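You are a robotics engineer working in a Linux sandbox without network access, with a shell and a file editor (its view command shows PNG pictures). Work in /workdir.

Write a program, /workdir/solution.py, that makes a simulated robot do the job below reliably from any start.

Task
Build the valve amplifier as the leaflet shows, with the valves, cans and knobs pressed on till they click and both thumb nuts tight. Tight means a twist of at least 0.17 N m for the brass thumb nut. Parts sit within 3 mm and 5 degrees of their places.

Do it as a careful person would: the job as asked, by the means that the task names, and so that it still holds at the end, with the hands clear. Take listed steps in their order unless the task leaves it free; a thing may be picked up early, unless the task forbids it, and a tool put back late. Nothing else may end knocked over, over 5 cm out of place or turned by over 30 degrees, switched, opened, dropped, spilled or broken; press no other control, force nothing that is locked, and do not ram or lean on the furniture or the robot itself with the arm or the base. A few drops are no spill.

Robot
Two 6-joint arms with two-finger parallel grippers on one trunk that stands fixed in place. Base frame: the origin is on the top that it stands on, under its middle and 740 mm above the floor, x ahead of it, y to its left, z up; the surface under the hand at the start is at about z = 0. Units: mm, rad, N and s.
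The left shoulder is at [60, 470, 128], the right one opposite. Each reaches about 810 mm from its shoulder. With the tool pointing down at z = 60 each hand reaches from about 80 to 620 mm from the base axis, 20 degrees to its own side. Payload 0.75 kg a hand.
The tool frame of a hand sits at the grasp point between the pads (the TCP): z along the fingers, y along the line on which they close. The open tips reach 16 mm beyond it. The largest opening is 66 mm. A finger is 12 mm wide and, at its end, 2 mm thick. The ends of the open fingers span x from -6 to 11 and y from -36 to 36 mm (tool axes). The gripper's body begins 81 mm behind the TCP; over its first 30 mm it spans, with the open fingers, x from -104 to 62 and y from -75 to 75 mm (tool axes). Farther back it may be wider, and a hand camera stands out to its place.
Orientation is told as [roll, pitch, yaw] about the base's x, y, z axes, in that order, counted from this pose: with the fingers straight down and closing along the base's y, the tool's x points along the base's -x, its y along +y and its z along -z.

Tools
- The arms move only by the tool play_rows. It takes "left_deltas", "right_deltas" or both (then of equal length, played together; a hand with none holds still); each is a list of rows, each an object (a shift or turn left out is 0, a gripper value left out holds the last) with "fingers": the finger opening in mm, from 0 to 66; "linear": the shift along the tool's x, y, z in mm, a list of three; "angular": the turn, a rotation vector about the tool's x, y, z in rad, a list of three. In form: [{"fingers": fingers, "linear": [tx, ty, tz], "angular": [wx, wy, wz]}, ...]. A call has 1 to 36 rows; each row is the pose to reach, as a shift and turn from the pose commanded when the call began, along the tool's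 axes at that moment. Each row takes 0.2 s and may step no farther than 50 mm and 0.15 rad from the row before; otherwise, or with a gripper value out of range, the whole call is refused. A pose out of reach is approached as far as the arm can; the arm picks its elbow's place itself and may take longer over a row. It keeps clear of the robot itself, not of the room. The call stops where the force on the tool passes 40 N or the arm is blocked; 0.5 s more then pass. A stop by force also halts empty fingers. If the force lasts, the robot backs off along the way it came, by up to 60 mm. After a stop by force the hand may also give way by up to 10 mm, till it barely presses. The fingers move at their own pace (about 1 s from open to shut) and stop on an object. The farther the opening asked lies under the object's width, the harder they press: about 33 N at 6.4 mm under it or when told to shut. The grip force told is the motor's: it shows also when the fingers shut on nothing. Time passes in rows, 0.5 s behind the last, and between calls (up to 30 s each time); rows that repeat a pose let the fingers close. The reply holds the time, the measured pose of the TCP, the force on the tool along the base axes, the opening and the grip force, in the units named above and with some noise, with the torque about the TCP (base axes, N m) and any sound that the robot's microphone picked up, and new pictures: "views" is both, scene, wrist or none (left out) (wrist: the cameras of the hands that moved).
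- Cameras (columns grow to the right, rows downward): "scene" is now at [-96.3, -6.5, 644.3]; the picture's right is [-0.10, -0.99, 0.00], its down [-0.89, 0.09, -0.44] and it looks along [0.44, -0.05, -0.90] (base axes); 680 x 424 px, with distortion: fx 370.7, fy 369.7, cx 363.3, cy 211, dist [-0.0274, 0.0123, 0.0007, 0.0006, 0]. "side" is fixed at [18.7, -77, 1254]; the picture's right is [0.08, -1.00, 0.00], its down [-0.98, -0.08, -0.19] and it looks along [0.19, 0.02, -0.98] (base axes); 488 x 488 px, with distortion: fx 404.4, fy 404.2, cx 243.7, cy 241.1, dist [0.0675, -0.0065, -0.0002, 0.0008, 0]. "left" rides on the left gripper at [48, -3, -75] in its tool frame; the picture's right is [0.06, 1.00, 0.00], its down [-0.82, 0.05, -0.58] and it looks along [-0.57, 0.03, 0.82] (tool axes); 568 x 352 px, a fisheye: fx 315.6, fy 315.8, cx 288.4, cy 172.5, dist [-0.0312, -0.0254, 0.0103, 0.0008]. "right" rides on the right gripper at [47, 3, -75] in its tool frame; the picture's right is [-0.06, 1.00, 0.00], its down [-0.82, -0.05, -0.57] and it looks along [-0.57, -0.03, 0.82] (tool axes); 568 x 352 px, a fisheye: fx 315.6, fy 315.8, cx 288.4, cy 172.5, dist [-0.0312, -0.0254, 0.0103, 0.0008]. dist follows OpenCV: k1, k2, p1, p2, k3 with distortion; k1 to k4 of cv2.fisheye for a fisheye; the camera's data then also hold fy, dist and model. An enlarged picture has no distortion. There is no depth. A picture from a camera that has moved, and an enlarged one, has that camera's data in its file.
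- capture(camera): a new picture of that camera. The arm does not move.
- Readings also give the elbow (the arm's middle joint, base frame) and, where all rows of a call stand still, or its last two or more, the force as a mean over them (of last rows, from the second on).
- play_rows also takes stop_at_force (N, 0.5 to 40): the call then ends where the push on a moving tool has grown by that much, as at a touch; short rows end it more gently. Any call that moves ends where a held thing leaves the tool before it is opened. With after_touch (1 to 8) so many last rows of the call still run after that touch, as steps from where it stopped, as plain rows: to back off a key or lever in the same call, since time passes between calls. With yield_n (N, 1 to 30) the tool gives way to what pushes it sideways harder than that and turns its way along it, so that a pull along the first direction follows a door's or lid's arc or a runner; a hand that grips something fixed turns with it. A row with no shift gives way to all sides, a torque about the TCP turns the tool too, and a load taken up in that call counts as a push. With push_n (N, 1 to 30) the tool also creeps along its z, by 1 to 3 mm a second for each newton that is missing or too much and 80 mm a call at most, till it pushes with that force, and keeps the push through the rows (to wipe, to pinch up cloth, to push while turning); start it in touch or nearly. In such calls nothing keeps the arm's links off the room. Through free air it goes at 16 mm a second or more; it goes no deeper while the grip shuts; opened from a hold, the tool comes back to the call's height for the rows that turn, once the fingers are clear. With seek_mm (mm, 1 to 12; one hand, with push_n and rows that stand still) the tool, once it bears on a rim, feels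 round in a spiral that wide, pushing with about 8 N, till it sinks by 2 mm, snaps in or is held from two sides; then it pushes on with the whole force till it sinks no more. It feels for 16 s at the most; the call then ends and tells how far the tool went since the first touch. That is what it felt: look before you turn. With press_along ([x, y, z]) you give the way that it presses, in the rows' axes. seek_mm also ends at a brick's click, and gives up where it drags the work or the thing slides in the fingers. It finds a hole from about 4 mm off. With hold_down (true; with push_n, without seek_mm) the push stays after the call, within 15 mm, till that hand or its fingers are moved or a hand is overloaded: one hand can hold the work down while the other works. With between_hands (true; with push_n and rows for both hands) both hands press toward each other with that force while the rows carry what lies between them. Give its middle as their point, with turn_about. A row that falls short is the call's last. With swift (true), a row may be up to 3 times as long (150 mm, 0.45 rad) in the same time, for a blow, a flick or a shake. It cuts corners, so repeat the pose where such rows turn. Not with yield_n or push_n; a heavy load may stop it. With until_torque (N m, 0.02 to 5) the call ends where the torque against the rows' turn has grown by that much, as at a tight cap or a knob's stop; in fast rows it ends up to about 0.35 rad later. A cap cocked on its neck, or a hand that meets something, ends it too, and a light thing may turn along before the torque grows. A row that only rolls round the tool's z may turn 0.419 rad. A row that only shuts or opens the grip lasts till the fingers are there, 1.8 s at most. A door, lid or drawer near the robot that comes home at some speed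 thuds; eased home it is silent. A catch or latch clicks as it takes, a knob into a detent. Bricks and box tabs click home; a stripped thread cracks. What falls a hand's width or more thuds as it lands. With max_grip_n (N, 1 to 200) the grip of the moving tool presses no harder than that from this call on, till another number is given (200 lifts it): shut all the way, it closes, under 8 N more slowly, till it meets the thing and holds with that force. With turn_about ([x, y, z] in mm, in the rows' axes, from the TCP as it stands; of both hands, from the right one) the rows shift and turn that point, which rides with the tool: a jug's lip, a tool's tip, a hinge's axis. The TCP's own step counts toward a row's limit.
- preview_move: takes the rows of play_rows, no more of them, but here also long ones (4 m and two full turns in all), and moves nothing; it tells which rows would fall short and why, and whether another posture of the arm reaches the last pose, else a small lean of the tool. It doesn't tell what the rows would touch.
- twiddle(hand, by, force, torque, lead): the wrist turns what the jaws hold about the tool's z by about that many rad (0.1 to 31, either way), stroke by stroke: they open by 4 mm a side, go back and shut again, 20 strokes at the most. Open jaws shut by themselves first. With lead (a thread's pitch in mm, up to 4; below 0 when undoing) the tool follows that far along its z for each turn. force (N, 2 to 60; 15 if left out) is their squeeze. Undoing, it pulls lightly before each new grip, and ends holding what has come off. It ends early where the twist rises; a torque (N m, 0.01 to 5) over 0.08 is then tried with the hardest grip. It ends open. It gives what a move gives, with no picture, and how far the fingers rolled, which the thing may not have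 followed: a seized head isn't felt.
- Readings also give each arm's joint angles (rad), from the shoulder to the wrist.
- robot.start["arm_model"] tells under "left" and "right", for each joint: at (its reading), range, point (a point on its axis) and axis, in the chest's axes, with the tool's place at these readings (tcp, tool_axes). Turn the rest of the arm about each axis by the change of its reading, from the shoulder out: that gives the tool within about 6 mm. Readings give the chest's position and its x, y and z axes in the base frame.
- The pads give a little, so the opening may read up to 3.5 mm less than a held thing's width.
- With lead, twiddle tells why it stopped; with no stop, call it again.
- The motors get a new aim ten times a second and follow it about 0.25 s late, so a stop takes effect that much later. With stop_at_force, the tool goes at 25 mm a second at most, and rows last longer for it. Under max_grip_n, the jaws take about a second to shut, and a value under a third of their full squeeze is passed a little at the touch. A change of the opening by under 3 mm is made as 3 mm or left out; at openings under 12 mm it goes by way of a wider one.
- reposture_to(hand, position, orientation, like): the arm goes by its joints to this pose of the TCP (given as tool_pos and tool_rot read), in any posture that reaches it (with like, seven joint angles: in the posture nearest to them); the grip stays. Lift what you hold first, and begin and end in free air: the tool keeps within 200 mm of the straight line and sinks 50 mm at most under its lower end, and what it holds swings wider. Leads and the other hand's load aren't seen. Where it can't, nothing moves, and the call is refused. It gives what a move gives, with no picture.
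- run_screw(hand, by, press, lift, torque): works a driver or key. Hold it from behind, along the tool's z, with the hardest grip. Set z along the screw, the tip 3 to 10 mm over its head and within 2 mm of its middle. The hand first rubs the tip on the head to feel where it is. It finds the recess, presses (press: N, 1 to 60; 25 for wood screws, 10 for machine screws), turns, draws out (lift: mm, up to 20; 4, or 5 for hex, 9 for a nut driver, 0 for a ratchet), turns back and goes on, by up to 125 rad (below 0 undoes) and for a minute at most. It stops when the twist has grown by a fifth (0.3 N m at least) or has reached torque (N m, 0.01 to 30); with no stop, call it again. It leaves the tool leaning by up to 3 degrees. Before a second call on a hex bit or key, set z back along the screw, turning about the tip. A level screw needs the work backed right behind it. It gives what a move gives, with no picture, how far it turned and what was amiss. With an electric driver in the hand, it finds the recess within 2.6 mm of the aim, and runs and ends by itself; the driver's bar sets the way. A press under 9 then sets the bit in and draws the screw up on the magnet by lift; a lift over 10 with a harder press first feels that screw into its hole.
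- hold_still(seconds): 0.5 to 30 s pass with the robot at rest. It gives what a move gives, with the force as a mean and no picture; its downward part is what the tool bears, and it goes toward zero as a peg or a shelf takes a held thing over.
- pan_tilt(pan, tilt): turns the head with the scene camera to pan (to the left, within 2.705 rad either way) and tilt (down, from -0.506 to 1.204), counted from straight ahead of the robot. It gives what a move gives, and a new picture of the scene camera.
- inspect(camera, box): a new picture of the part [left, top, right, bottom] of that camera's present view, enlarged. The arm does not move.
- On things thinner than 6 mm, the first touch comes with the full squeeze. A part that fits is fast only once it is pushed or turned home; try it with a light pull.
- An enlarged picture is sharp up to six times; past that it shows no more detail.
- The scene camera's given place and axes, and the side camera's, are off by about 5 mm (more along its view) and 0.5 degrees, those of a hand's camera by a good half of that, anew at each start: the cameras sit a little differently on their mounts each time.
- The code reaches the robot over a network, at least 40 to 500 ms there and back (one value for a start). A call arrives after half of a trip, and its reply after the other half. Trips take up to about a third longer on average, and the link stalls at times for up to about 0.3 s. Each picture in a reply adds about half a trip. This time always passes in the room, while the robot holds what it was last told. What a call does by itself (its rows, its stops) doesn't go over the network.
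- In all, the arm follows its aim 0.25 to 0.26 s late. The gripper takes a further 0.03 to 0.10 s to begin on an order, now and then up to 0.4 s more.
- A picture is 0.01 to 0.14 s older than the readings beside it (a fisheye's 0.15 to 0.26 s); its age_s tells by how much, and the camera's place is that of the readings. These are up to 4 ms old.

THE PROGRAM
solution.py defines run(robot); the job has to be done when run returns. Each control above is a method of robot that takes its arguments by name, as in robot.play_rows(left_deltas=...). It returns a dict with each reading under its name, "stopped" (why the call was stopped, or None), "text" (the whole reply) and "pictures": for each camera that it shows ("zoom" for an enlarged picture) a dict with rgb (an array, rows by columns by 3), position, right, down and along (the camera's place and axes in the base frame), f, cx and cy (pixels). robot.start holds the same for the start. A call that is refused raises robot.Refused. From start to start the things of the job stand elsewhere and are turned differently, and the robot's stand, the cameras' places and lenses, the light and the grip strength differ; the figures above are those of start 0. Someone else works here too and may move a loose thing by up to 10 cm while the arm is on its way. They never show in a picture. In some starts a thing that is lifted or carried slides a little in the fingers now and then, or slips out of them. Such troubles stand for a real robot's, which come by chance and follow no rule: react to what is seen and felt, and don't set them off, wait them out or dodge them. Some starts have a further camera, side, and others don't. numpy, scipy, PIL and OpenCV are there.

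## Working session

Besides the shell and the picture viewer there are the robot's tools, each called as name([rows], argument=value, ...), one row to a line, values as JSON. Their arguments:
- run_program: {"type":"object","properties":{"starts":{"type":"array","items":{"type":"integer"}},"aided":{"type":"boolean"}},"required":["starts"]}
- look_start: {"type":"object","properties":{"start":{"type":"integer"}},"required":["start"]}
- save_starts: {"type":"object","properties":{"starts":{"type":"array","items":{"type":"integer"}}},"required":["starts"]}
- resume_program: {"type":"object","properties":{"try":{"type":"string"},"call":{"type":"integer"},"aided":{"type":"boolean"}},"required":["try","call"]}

Start 0 reads:
clock: 0.0
left_tool_pos: [395.7, 470.4, 204.4]
left_tool_rot: [0.002, 0.01, -0.003]
left_contact_force: [0.2, 0.5, -1.1]
left_wrist_torque: [0.02, 0.02, 0.01]
left_gripper_width: 65.9
left_gripper_force: 0.0
left_joint angles: [0.0, -0.068, 0.0, 1.73, -0.002, 1.491, -0.003]
left_elbow: [98.9, 470.1, 431.1]
right_tool_pos: [281.5, -310.4, 349.7]
right_tool_rot: [-0.007, 0.005, 0.0]
right_contact_force: [-0.1, 0.3, -0.9]
right_wrist_torque: [0.01, 0.0, 0.0]
right_gripper_width: 65.9
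right_gripper_force: 0.0
right_joint angles: [0.627, -0.202, 0.0, 1.379, -0.002, 1.976, 0.625]
right_elbow: [58.1, -470.9, 433.9]
chest position: [-0.0, 0.1, 128.0]
chest axes: [[1.0, 0.0, 0.0], [0.0, 1.0, 0.0], [0.0, 0.0, 1.0]]
head pan, tilt: [-0.101, 1.11]
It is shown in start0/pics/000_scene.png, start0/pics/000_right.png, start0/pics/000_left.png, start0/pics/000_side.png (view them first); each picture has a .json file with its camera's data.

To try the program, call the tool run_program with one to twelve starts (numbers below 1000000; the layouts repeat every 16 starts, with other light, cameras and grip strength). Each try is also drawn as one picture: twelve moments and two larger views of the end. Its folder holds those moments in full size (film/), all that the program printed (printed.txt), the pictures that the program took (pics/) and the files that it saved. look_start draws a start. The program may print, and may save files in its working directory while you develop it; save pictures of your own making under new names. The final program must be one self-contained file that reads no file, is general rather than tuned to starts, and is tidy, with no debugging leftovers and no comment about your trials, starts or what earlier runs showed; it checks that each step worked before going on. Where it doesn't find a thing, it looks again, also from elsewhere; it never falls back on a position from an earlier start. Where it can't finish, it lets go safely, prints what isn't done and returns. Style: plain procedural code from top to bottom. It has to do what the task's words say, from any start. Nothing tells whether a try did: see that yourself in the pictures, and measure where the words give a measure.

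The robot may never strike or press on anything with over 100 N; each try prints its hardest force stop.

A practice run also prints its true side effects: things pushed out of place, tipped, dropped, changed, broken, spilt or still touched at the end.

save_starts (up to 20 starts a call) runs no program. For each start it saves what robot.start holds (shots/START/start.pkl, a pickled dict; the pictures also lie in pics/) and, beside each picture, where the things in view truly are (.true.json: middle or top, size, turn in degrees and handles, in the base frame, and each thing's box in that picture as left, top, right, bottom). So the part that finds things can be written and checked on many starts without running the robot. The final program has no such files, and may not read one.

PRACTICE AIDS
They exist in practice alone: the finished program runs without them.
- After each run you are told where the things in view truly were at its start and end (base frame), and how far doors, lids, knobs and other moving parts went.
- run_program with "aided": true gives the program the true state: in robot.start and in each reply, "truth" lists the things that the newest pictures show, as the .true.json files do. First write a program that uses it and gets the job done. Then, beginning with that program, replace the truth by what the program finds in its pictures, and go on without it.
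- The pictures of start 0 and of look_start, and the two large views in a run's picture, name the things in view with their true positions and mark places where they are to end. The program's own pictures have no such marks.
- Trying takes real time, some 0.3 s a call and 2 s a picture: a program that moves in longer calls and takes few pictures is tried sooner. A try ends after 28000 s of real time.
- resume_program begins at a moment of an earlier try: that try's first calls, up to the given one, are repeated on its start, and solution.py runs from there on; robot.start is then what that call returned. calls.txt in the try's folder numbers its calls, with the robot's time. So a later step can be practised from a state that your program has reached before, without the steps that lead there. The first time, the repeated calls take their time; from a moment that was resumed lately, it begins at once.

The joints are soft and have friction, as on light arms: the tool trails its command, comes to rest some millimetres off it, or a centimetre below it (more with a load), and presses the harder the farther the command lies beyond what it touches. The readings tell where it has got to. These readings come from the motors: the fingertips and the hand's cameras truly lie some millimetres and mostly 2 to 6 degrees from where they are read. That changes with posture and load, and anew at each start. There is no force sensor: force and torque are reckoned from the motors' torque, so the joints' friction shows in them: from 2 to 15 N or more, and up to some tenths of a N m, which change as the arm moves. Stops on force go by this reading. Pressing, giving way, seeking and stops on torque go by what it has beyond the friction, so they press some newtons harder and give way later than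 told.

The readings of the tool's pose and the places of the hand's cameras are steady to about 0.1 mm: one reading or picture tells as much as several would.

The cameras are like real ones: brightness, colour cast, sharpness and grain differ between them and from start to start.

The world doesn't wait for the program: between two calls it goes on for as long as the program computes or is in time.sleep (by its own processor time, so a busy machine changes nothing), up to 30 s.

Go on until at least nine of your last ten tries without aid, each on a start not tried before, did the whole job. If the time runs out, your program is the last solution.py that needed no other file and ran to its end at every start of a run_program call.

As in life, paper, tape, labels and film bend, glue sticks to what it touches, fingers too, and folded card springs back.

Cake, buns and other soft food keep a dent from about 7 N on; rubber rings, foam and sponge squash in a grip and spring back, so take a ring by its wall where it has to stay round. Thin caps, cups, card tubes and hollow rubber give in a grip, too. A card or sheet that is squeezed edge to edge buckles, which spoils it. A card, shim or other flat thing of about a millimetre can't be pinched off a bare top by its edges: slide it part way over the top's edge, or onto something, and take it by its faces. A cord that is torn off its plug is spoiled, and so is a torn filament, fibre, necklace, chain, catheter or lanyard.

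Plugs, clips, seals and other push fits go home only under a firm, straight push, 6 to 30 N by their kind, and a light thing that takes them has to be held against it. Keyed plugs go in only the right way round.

```bash
cd /workdir; ls -laR . | head -60; nproc; free -g; python3 -c "import numpy, scipy, cv2, PIL; print(numpy.__version__, scipy.__version__, cv2.__version__, PIL.__version__)"; python3 --version
```

```text
.:
total 16
drwxr-xr-x  4 agent agent 4096 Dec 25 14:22 .
drwxr-xr-x 22 root  root  4096 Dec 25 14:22 ..
drwxr-xr-x  2 agent agent 4096 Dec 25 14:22 pics
drwxr-xr-x  3 agent agent 4096 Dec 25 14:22 start0

./pics:
total 8
drwxr-xr-x 2 agent agent 4096 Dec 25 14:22 .
drwxr-xr-x 4 agent agent 4096 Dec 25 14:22 ..

./start0:
total 12
drwxr-xr-x 3 agent agent 4096 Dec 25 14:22 .
drwxr-xr-x 4 agent agent 4096 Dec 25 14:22 ..
drwxr-xr-x 2 agent agent 4096 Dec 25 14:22 pics

./start0/pics:
total 1468
drwxr-xr-x 2 agent agent   4096 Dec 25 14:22 .
drwxr-xr-x 3 agent agent   4096 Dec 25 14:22 ..
-rw-r--r-- 1 agent agent    272 Jan  1  1970 000_left.json
-rw-r--r-- 1 agent agent 288841 Jan  1  1970 000_left.png
-rw-r--r-- 1 agent agent    274 Jan  1  1970 000_right.json
-rw-r--r-- 1 agent agent 335667 Jan  1  1970 000_right.png
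-rw-r--r-- 1 agent agent    273 Jan  1  1970 000_scene.json
-rw-r--r-- 1 agent agent 463166 Jan  1  1970 000_scene.png
-rw-r--r-- 1 agent agent    274 Jan  1  1970 000_side.json
-rw-r--r-- 1 agent agent 383316 Jan  1  1970 000_side.png
2
               total        used        free      shared  buff/cache   available
Mem:               3           0           3           0           0           3
Swap:              0           0           0
2.3.5 1.16.1 4.12.0 12.3.0
Python 3.13.15
```

View /workdir/start0/pics/000_scene.png

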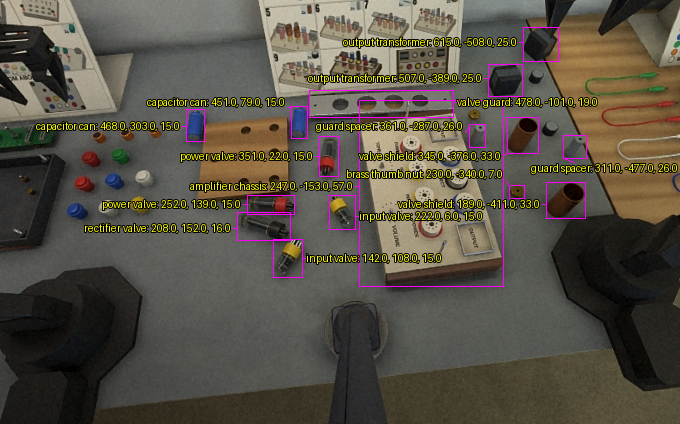

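View /workdir/start0/pics/000_right.png

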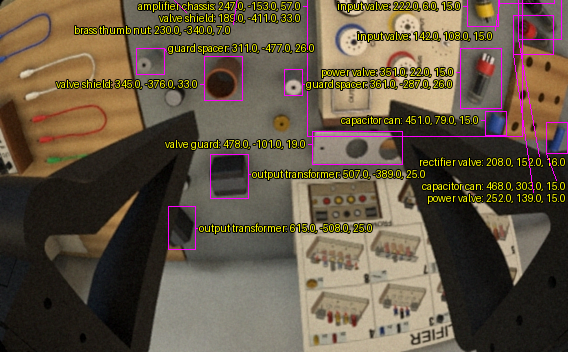

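View /workdir/start0/pics/000_left.png

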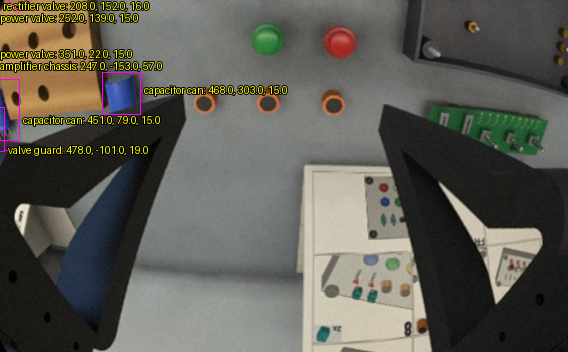

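View /workdir/start0/pics/000_side.png

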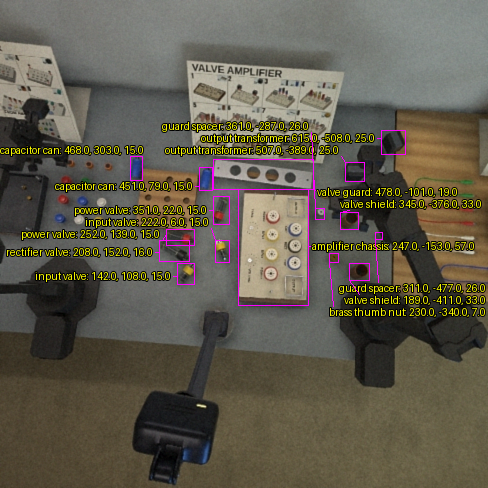

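save_starts(starts=[0,1,2,3,4,5,6,7,8,9,10,11,12,13,14,15])

```text
shots/0: start.pkl, pics/000_scene.true.json, pics/000_right.true.json, pics/000_left.true.json, pics/000_side.true.json
shots/1: start.pkl, pics/000_scene.true.json, pics/000_right.true.json, pics/000_left.true.json, pics/000_side.true.json
shots/2: start.pkl, pics/000_scene.true.json, pics/000_right.true.json, pics/000_left.true.json, pics/000_side.true.json
shots/3: start.pkl, pics/000_scene.true.json, pics/000_right.true.json, pics/000_left.true.json, pics/000_side.true.json
shots/4: start.pkl, pics/000_scene.true.json, pics/000_right.true.json, pics/000_left.true.json, pics/000_side.true.json
shots/5: start.pkl, pics/000_scene.true.json, pics/000_right.true.json, pics/000_left.true.json, pics/000_side.true.json
shots/6: start.pkl, pics/000_scene.true.json, pics/000_right.true.json, pics/000_left.true.json, pics/000_side.true.json
shots/7: start.pkl, pics/000_scene.true.json, pics/000_right.true.json, pics/000_left.true.json, pics/000_side.true.json
shots/8: start.pkl, pics/000_scene.true.json, pics/000_right.true.json, pics/000_left.true.json, pics/000_side.true.json
shots/9: start.pkl, pics/000_scene.true.json, pics/000_right.true.json, pics/000_left.true.json, pics/000_side.true.json
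shots/10: start.pkl, pics/000_scene.true.json, pics/000_right.true.json, pics/000_left.true.json, pics/000_side.true.json
shots/11: start.pkl, pics/000_scene.true.json, pics/000_right.true.json, pics/000_left.true.json, pics/000_side.true.json
shots/12: start.pkl, pics/000_scene.true.json, pics/000_right.true.json, pics/000_left.true.json, pics/000_side.true.json
shots/13: start.pkl, pics/000_scene.true.json, pics/000_right.true.json, pics/000_left.true.json, pics/000_side.true.json
shots/14: start.pkl, pics/000_scene.true.json, pics/000_right.true.json, pics/000_left.true.json, pics/000_side.true.json
shots/15: start.pkl, pics/000_scene.true.json, pics/000_right.true.json, pics/000_left.true.json, pics/000_side.true.json
```

```bash
cd /workdir; cat start0/pics/*.json; ls -R shots | head -40
```

```text
{"position": [348.0, 467.0, 280.1], "right": [-0.0558, 0.9984, 0.0022], "down": [0.8221, 0.0447, 0.5677], "along": [0.5667, 0.0335, -0.8233], "f": 315.6, "cx": 288.4, "cy": 172.5, "fy": 315.8, "dist": [-0.0312, -0.0254, 0.0103, 0.0008], "model": "fisheye", "age_s": 0.156}{"position": [234.5, -306.5, 425.3], "right": [0.059, 0.9982, -0.0069], "down": [0.8191, -0.0445, 0.5718], "along": [0.5705, -0.0394, -0.8203], "f": 315.6, "cx": 288.4, "cy": 172.5, "fy": 315.8, "dist": [-0.0312, -0.0254, 0.0103, 0.0008], "model": "fisheye", "age_s": 0.185}{"position": [-96.3, -6.5, 644.3], "right": [-0.1015, -0.9948, 0.0], "down": [-0.8909, 0.0909, -0.4449], "along": [0.4426, -0.0452, -0.8956], "f": 370.7, "cx": 363.3, "cy": 211.0, "fy": 369.7, "dist": [-0.0274, 0.0123, 0.0007, 0.0006, 0], "model": "radial", "age_s": 0.093}{"position": [18.7, -77.0, 1254.0], "right": [0.0844, -0.9964, 0.0], "down": [-0.9779, -0.0829, -0.1917], "along": [0.1911, 0.0162, -0.9814], "f": 404.4, "cx": 243.7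, "cy": 241.1, "fy": 404.2, "dist": [0.0675, -0.0065, -0.0002, 0.0008, 0], "model": "radial", "age_s": 0.108}shots:
0
1
10
11
12
13
14
15
2
3
4
5
6
7
8
9

shots/0:
pics
start.pkl

shots/0/pics:
000_left.json
000_left.png
000_left.true.json
000_right.json
000_right.png
000_right.true.json
000_scene.json
000_scene.png
000_scene.true.json
000_side.json
000_side.png
000_side.true.json

shots/1:
pics
start.pkl
```

```bash
cd /workdir; python3 - <<'E'
import json,pickle
d=json.load(open('shots/0/pics/000_scene.true.json'))
print(type(d))
for t in d if isinstance(d,list) else d.items(): print(t)
s=pickle.load(open('shots/0/start.pkl','rb'))
for k,v in s.items():
    if k=='pictures':
        for c,p in v.items(): print(c,{a:(b.shape if a=='rgb' else b) for a,b in p.items()})
    else: print(k,repr(v))
E
```

```text
<class 'dict'>
('time_s', 0.0)
('things', [{'name': 'amplifier chassis', 'centre': [247.0, -153.0, 57.0], 'size': [344.0, 200.0, 114.0], 'yaw': -178.0, 'tilt': 0, 'foot_top_z': [0.0, 114.0], 'box': [359, 100, 503, 286]}, {'name': 'valve guard', 'centre': [478.0, -101.0, 19.0], 'size': [312.0, 56.0, 5.0], 'yaw': -93.0, 'tilt': 0, 'foot_top_z': [16.0, 21.0], 'box': [309, 90, 453, 117]}, {'name': 'output transformer', 'centre': [507.0, -389.0, 25.0], 'size': [52.0, 46.0, 50.0], 'yaw': 93.0, 'tilt': 0, 'foot_top_z': [0.0, 50.0], 'box': [488, 64, 522, 96]}, {'name': 'valve shield', 'centre': [345.0, -376.0, 33.0], 'size': [40.0, 39.0, 66.0], 'yaw': -163.0, 'tilt': 0, 'foot_top_z': [0.0, 66.0], 'box': [507, 117, 538, 153]}, {'name': 'guard spacer', 'centre': [311.0, -477.0, 26.0], 'size': [20.0, 20.0, 52.0], 'yaw': -139.0, 'tilt': 0, 'foot_top_z': [0.0, 52.0], 'box': [563, 135, 586, 158]}, {'name': 'output transformer', 'centre': [615.0, -508.0, 25.0], 'size': [52.0, 46.0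, 50.0], 'yaw': -157.0, 'tilt': 0, 'foot_top_z': [0.0, 50.0], 'box': [523, 27, 558, 61]}, {'name': 'valve shield', 'centre': [189.0, -411.0, 33.0], 'size': [40.0, 39.0, 66.0], 'yaw': 74.0, 'tilt': 0, 'foot_top_z': [0.0, 66.0], 'box': [546, 182, 585, 218]}, {'name': 'guard spacer', 'centre': [361.0, -287.0, 26.0], 'size': [20.0, 20.0, 52.0], 'yaw': -63.0, 'tilt': 0, 'foot_top_z': [0.0, 52.0], 'box': [469, 124, 485, 147]}, {'name': 'rectifier valve', 'centre': [208.0, 152.0, 16.0], 'size': [32.0, 32.0, 99.0], 'yaw': 64.0, 'tilt': 91, 'foot_top_z': [-1.0, 32.0], 'box': [237, 212, 290, 240]}, {'name': 'capacitor can', 'centre': [451.0, 79.0, 15.0], 'size': [30.0, 30.0, 71.0], 'yaw': -7.0, 'tilt': 90, 'foot_top_z': [0.0, 30.0], 'box': [291, 106, 307, 138]}, {'name': 'capacitor can', 'centre': [468.0, 303.0, 15.0], 'size': [30.0, 30.0, 71.0], 'yaw': 89.0, 'tilt': 90, 'foot_top_z': [-6.0, 36.0], 'box': [186, 109, 204, 141]}, {'name': 'input valve', 'centre': [222.0, 6.0, 15.0], 'size': [29.0, 29.0, 69.0], 'yaw': -71.0, 'tilt': 92, 'foot_top_z': [-5.0, 34.0], 'box': [329, 195, 355, 229]}, {'name': 'input valve', 'centre': [142.0, 108.0, 15.0], 'size': [29.0, 29.0, 69.0], 'yaw': 65.0, 'tilt': 92, 'foot_top_z': [-4.0, 33.0], 'box': [273, 239, 302, 277]}, {'name': 'power valve', 'centre': [351.0, 22.0, 15.0], 'size': [31.0, 31.0, 89.0], 'yaw': -11.0, 'tilt': 91, 'foot_top_z': [-1.0, 32.0], 'box': [319, 136, 338, 176]}, {'name': 'power valve', 'centre': [252.0, 139.0, 15.0], 'size': [31.0, 31.0, 89.0], 'yaw': 163.0, 'tilt': 91, 'foot_top_z': [-4.0, 34.0], 'box': [247, 195, 294, 214]}, {'name': 'brass thumb nut', 'centre': [230.0, -340.0, 7.0], 'size': [25.0, 25.0, 14.0], 'yaw': -163.0, 'tilt': 0, 'foot_top_z': [0.0, 14.0], 'box': [509, 185, 524, 198]}])
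stopped None
text 'clock: 0.0\nleft_tool_pos: [395.7, 470.4, 204.4]\nleft_tool_rot: [0.002, 0.01, -0.003]\nleft_contact_force: [0.2, 0.5, -1.1]\nleft_wrist_torque: [0.02, 0.02, 0.01]\nleft_gripper_width: 65.9\nleft_gripper_force: 0.0\nleft_joint angles: [0.0, -0.068, 0.0, 1.73, -0.002, 1.491, -0.003]\nleft_elbow: [98.9, 470.1, 431.1]\nright_tool_pos: [281.5, -310.4, 349.7]\nright_tool_rot: [-0.007, 0.005, 0.0]\nright_contact_force: [-0.1, 0.3, -0.9]\nright_wrist_torque: [0.01, 0.0, 0.0]\nright_gripper_width: 65.9\nright_gripper_force: 0.0\nright_joint angles: [0.627, -0.202, 0.0, 1.379, -0.002, 1.976, 0.625]\nright_elbow: [58.1, -470.9, 433.9]\nchest position: [-0.0, 0.1, 128.0]\nchest axes: [[1.0, 0.0, 0.0], [0.0, 1.0, 0.0], [0.0, 0.0, 1.0]]\nhead pan, tilt: [-0.101, 1.11]'
clock 0.0
left_tool_pos [395.7, 470.4, 204.4]
left_tool_rot [0.002, 0.01, -0.003]
left_contact_force [0.2, 0.5, -1.1]
left_wrist_torque [0.02, 0.02, 0.01]
left_gripper_width 65.9
left_gripper_force 0.0
left_joint angles [0.0, -0.068, 0.0, 1.73, -0.002, 1.491, -0.003]
left_elbow [98.9, 470.1, 431.1]
right_tool_pos [281.5, -310.4, 349.7]
right_tool_rot [-0.007, 0.005, 0.0]
right_contact_force [-0.1, 0.3, -0.9]
right_wrist_torque [0.01, 0.0, 0.0]
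right_gripper_width 65.9
right_gripper_force 0.0
right_joint angles [0.627, -0.202, 0.0, 1.379, -0.002, 1.976, 0.625]
right_elbow [58.1, -470.9, 433.9]
chest position [-0.0, 0.1, 128.0]
chest axes [[1.0, 0.0, 0.0], [0.0, 1.0, 0.0], [0.0, 0.0, 1.0]]
head pan, tilt [-0.101, 1.11]
scene {'position': array([-96.3,  -6.5, 644.3]), 'right': array([-0.1015, -0.9948,  0.    ]), 'down': array([-0.8909,  0.0909, -0.4449]), 'along': array([ 0.4426, -0.0452, -0.8956]), 'f': 370.7, 'cx': 363.3, 'cy': 211.0, 'fy': 369.7, 'dist': array([-0.0274,  0.0123,  0.0007,  0.0006,  0.    ]), 'model': 'radial', 'age_s': 0.093, 'rgb': (424, 680, 3)}
right {'position': array([ 234.5, -306.5,  425.3]), 'right': array([ 0.059 ,  0.9982, -0.0069]), 'down': array([ 0.8191, -0.0445,  0.5718]), 'along': array([ 0.5705, -0.0394, -0.8203]), 'f': 315.6, 'cx': 288.4, 'cy': 172.5, 'fy': 315.8, 'dist': array([-0.0312, -0.0254,  0.0103,  0.0008]), 'model': 'fisheye', 'age_s': 0.185, 'rgb': (352, 568, 3)}
left {'position': array([348. , 467. , 280.1]), 'right': array([-0.0558,  0.9984,  0.0022]), 'down': array([0.8221, 0.0447, 0.5677]), 'along': array([ 0.5667,  0.0335, -0.8233]), 'f': 315.6, 'cx': 288.4, 'cy': 172.5, 'fy': 315.8, 'dist': array([-0.0312, -0.0254,  0.0103,  0.0008]), 'model': 'fisheye', 'age_s': 0.156, 'rgb': (352, 568, 3)}
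side {'position': array([  18.7,  -77. , 1254. ]), 'right': array([ 0.0844, -0.9964,  0.    ]), 'down': array([-0.9779, -0.0829, -0.1917]), 'along': array([ 0.1911,  0.0162, -0.9814]), 'f': 404.4, 'cx': 243.7, 'cy': 241.1, 'fy': 404.2, 'dist': array([ 0.0675, -0.0065, -0.0002,  0.0008,  0.    ]), 'model': 'radial', 'age_s': 0.108, 'rgb': (488, 488, 3)}
arm_model {'left': {'at': [0.00035, -0.06772, 0.0, 1.73014, -0.00209, 1.49051, -0.00419], 'range': [[-3.05433, 3.05433], [-1.81514, 1.22173], [0.0, 0.0], [0.03491, 3.10669], [-3.05433, 3.05433], [-1.8326, 2.19911], [-3.05433, 3.05433]], 'point': [[60.0, 470.0, -48.0], [60.0, 470.0, 0.0], [60.0, 470.0, 0.0], [99.1, 470.0, 303.4], [298.3, 469.9, 285.1], [397.8, 469.9, 276.0], [396.7, 470.1, 171.2]], 'axis': [[0.0, 0.0, -1.0], [0.0003, 1.0, 0.0], [0.0, 0.0, 0.0], [0.0003, 1.0, 0.0], [-0.9958, 0.0003, 0.0914], [0.0005, 1.0, 0.0022], [0.0113, -0.0022, 0.9999]], 'slides': [False, False, False, False, False, False, False], 'tcp': [395.7, 470.3, 76.2], 'tool_axes': [[-0.9999, 0.0039, 0.0105], [0.004, 1.0, 0.0021], [-0.0105, 0.0022, -0.9999]]}, 'right': {'at': [0.62605, -0.20316, 0.0, 1.37846, -0.0014, 1.97536, 0.62413], 'range': [[-3.05433, 3.05433], [-1.81514, 1.22173], [0.0, 0.0], [0.03491, 3.10669], [-3.05433, 3.05433], [-1.8326, 2.19911], [-3.05433, 3.05433]], 'point': [[60.0, -470.0, -48.0], [60.0, -470.0, 0.0], [60.0, -470.0, 0.0], [58.2, -471.3, 305.9], [207.8, -363.2, 382.9], [282.6, -309.1, 421.5], [281.9, -309.8, 316.7]], 'axis': [[0.0, 0.0, 1.0], [-0.5859, 0.8104, 0.0], [0.0, 0.0, 0.0], [-0.5859, 0.8104, 0.0], [0.7478, 0.5407, 0.3853], [-0.5855, 0.8107, -0.0012], [-0.0066, -0.0063, -1.0]], 'slides': [False, False, False, False, False, False, False], 'tcp': [281.3, -310.4, 221.7], 'tool_axes': [[-1.0, -0.0005, 0.0058], [-0.0006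, 1.0, -0.0063], [-0.0058, -0.0063, -1.0]]}}
```

View /workdir/shots/0/pics/000_scene.png

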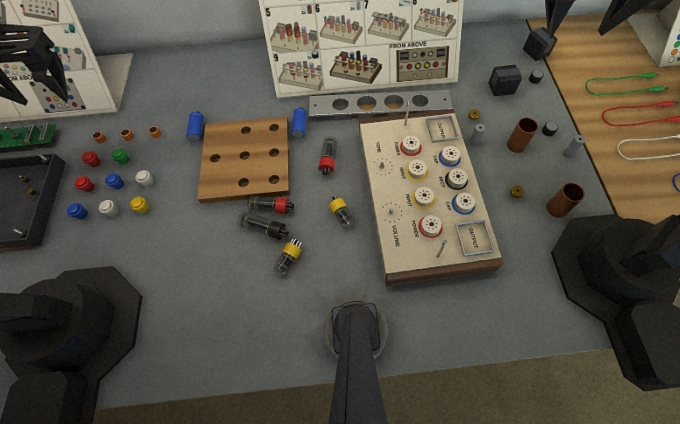

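```bash
cd /workdir; mkdir -p v; python3 - <<'E'
import cv2,numpy as np
for k in range(4):
    ims=[cv2.imread(f'shots/{i}/pics/000_scene.png') for i in range(4*k,4*k+4)]
    print([i.shape for i in ims])
    ims=[cv2.resize(i,(952,594),interpolation=cv2.INTER_CUBIC) for i in ims]
    cv2.imwrite(f'v/m{k}.png',np.vstack([np.hstack(ims[:2]),np.hstack(ims[2:])]))
E
```

```text
[(424, 680, 3), (424, 680, 3), (424, 680, 3), (424, 680, 3)]
[(424, 680, 3), (424, 680, 3), (424, 680, 3), (424, 680, 3)]
[(424, 680, 3), (424, 680, 3), (424, 680, 3), (424, 680, 3)]
[(424, 680, 3), (424, 680, 3), (424, 680, 3), (424, 680, 3)]
```

View /workdir/v/m0.png

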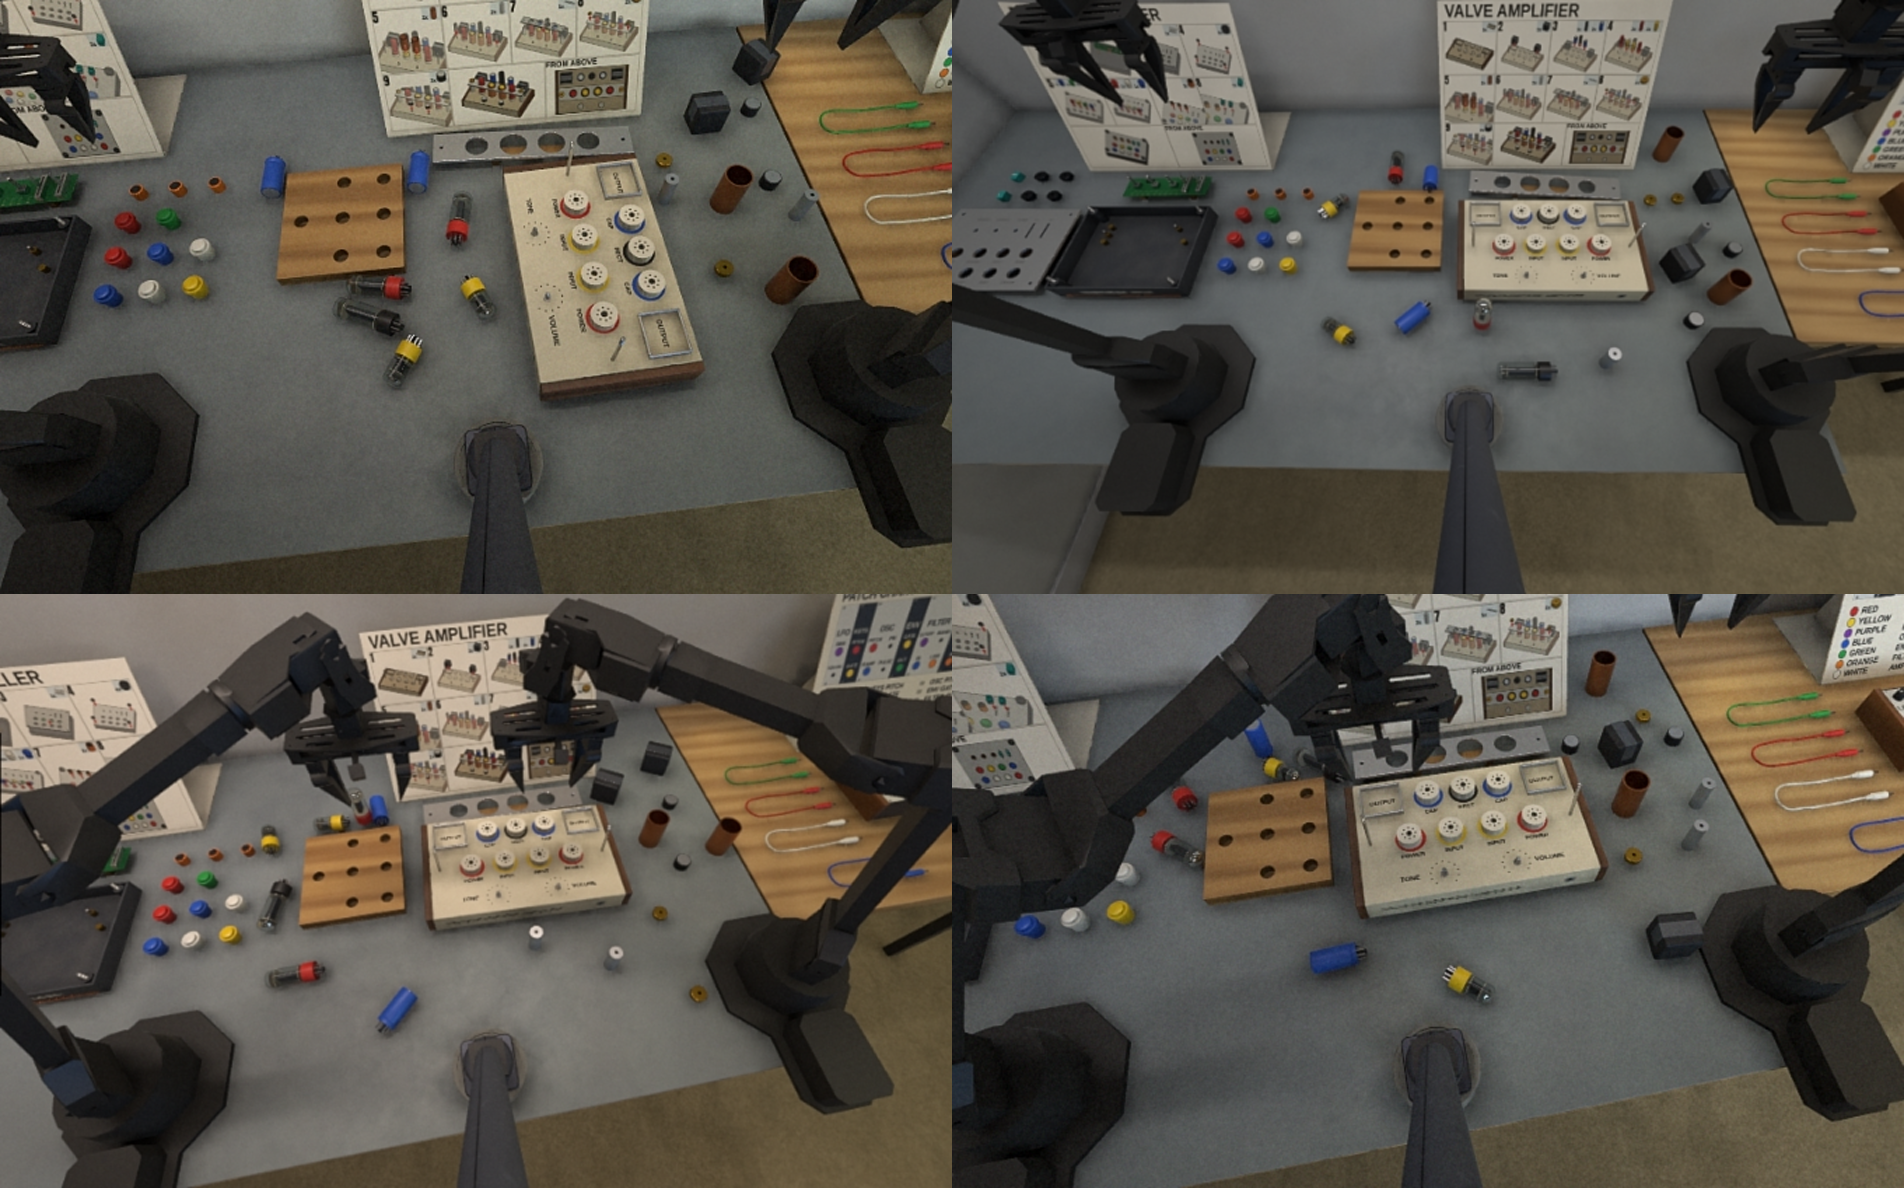

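View /workdir/v/m1.png

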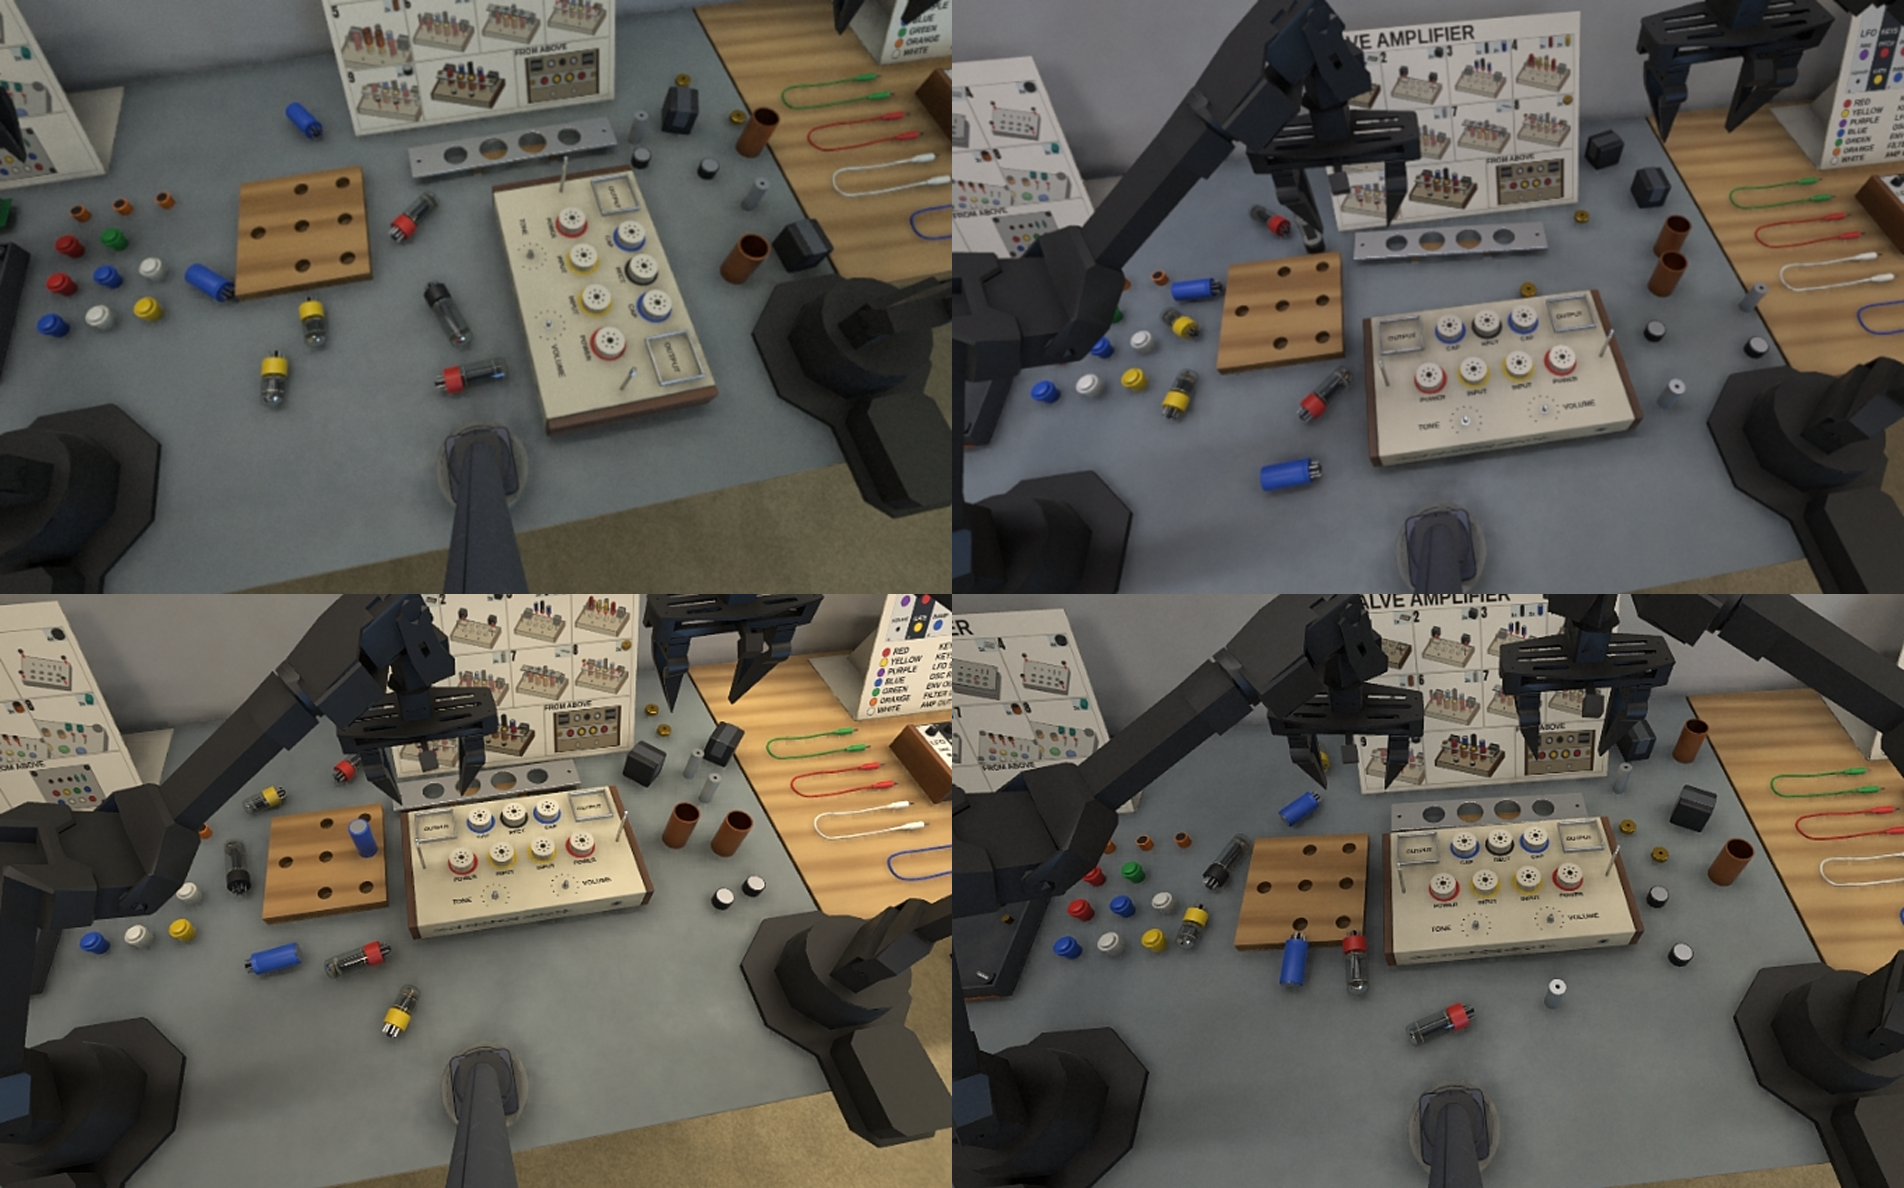

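View /workdir/v/m2.png

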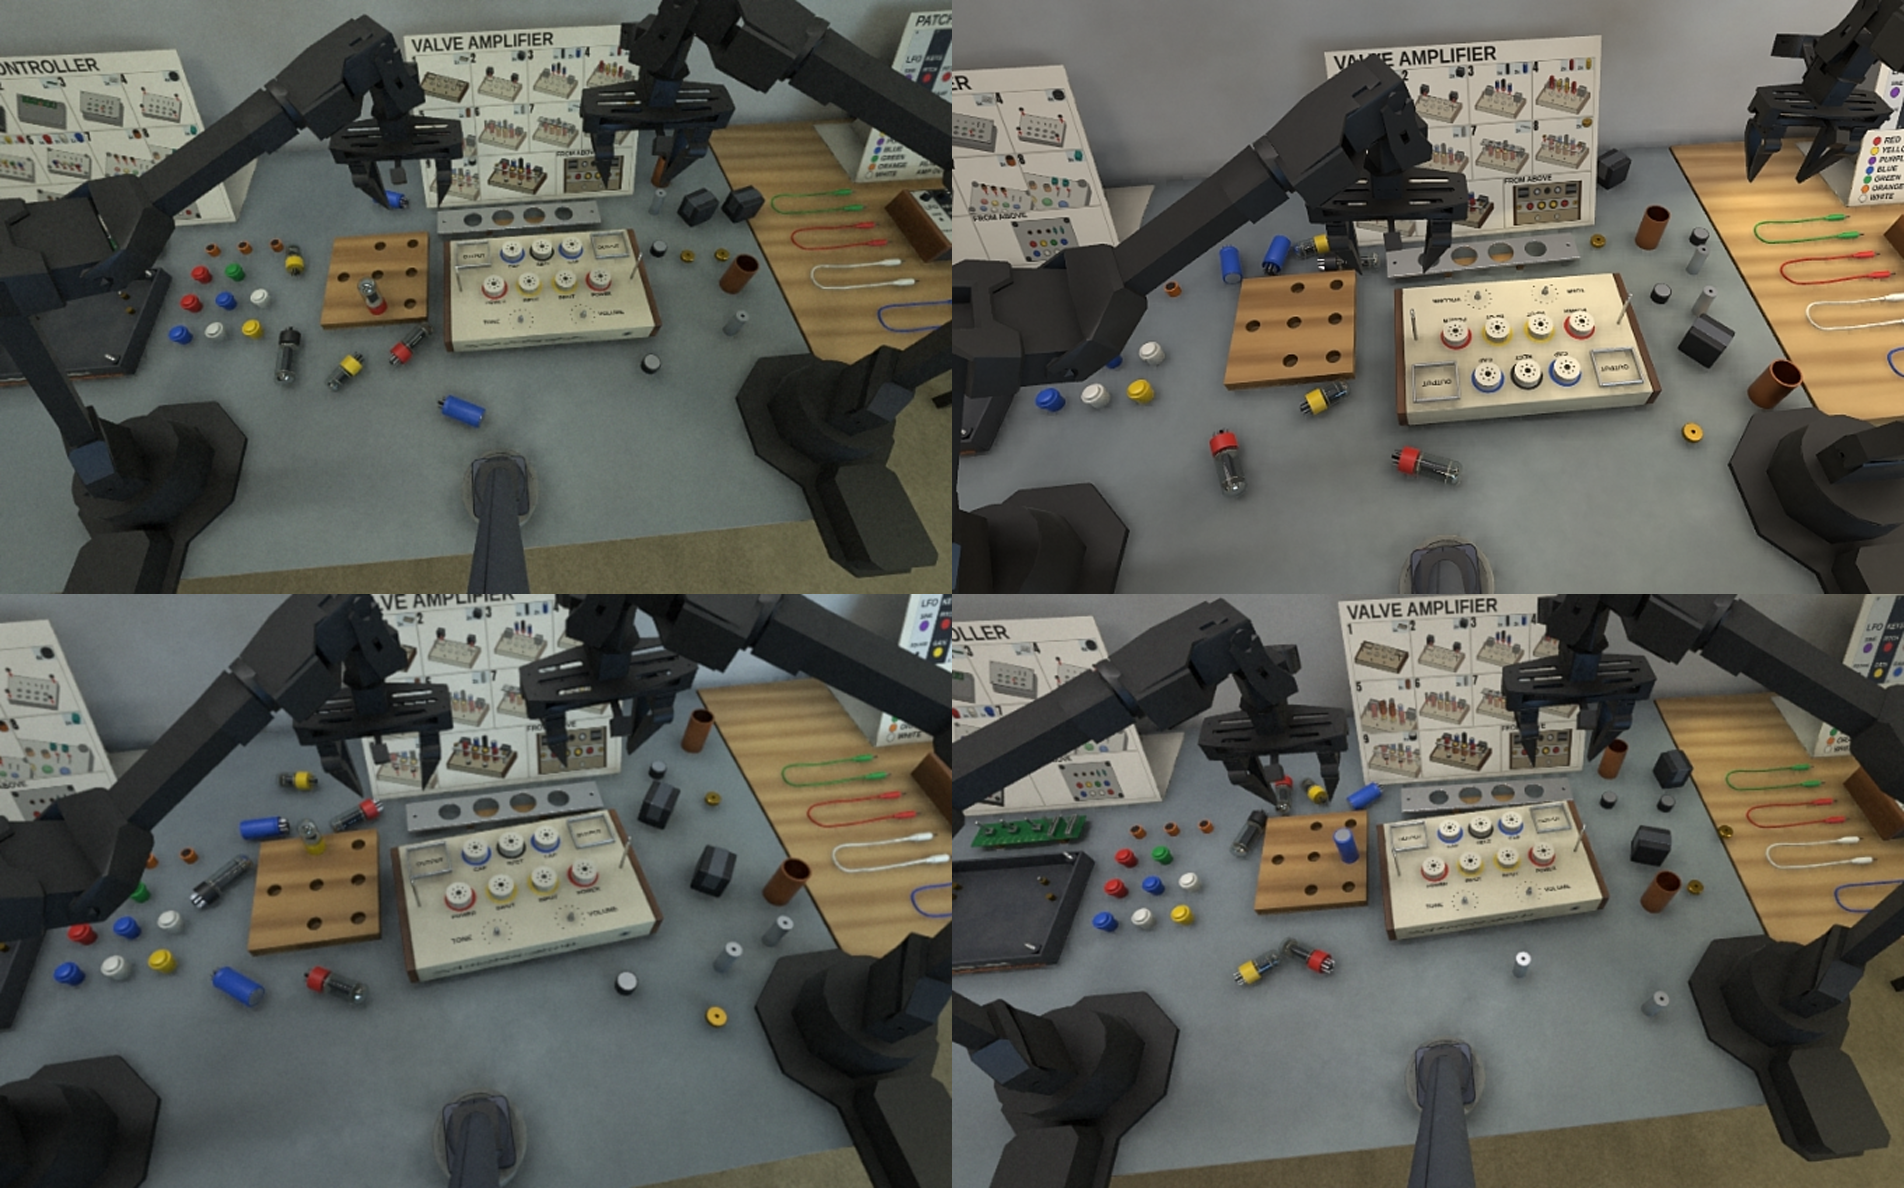

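View /workdir/v/m3.png

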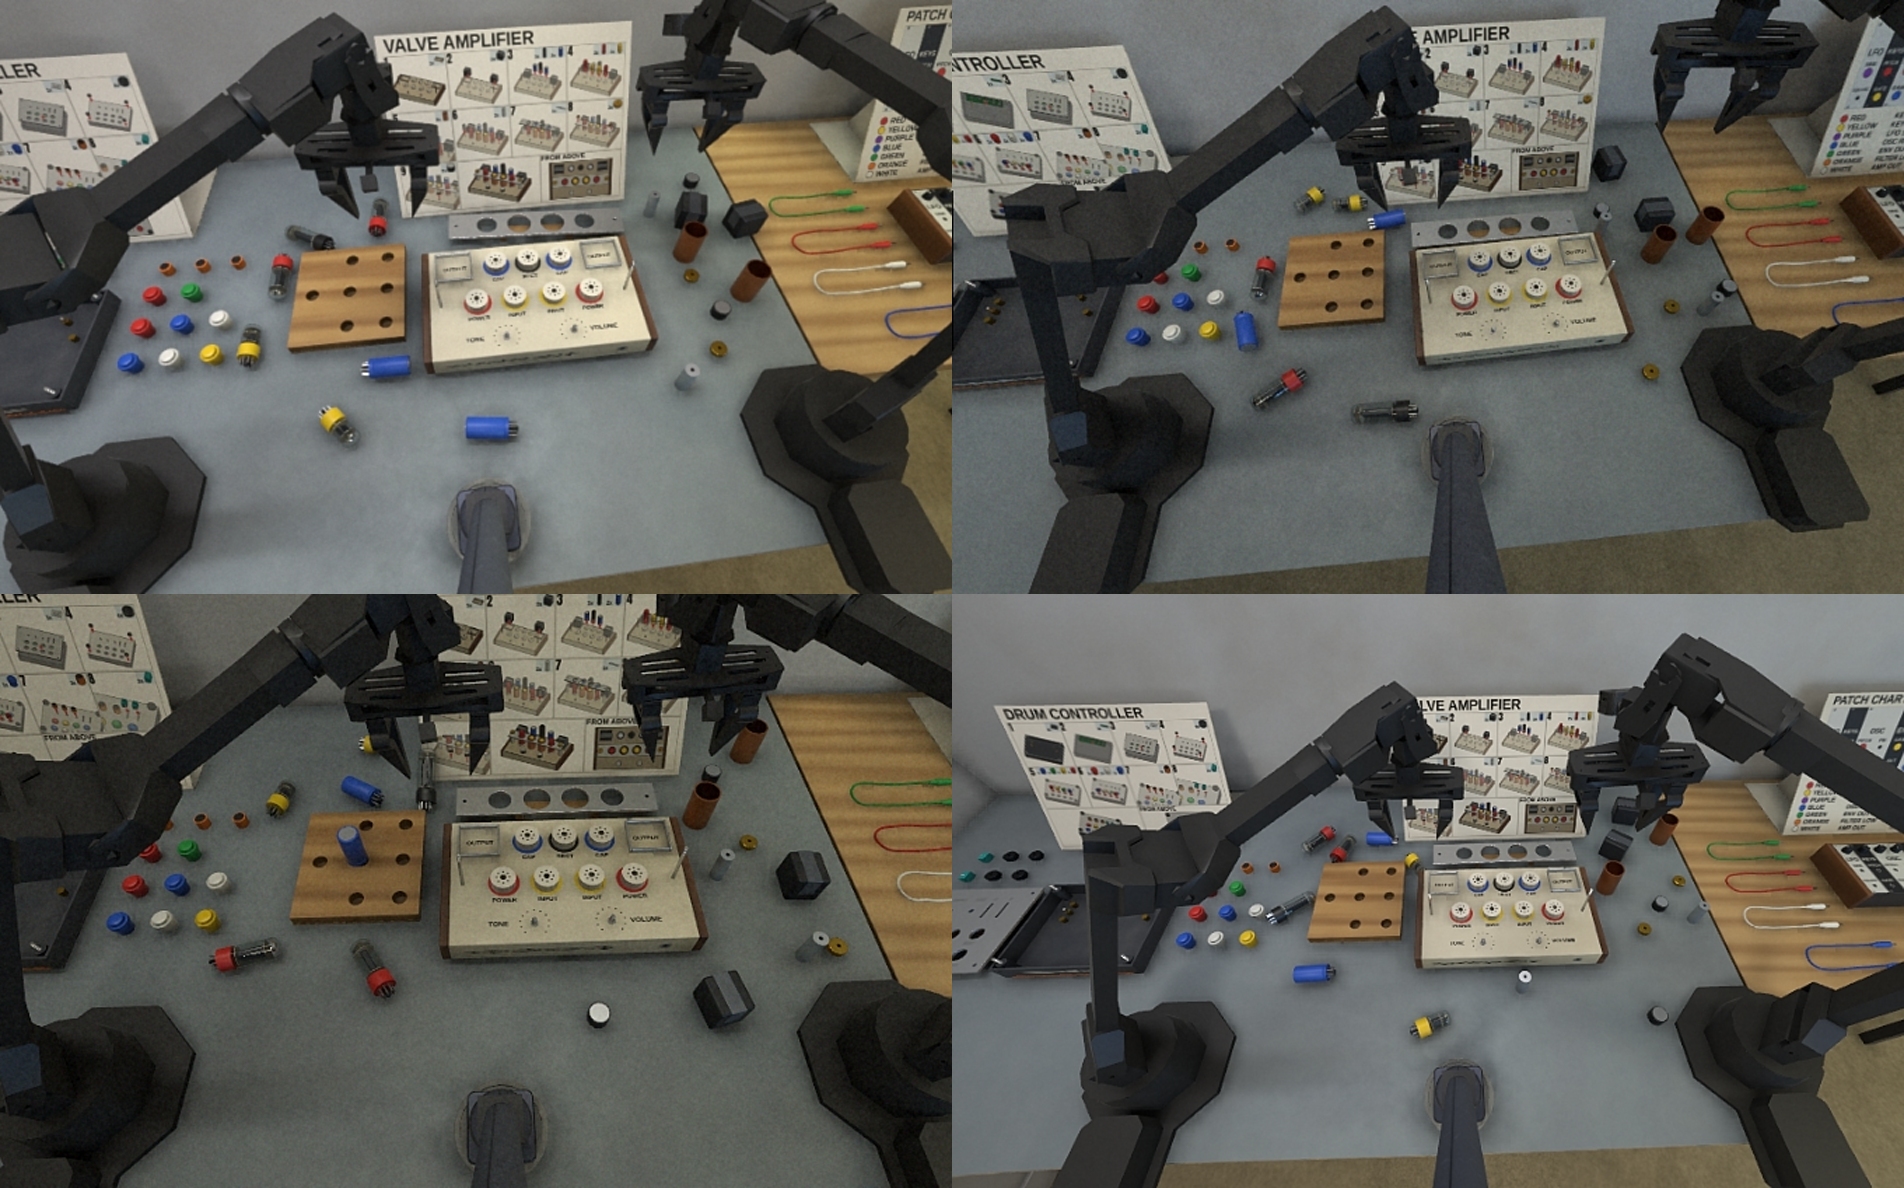

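```bash
cd /workdir; cat > solution.py <<'E'
import numpy as np, pickle, json, time
def run(robot):
    s=robot.start
    print(s.keys())
    print(json.dumps(s.get('truth'),indent=0)[:200])
    print([m for m in dir(robot) if not m.startswith('_')])
    t=time.time()
    r=robot.pan_tilt(pan=-0.15,tilt=0.8)
    print(r['text'], time.time()-t)
    print(r.keys())
    for box in ([290,60,400,130],[360,60,470,130],[290,120,400,190],[360,120,470,190],[290,170,400,240],[360,170,470,240],[280,50,480,240]):
        t=time.time()
        r=robot.inspect(camera='scene',box=box)
        print(r['text'], time.time()-t, {k:(v.shape if k=='rgb' else v) for k,v in r['pictures']['zoom'].items()})
    for t in r['truth']: print(t)
E
```

```text
(no output)
```

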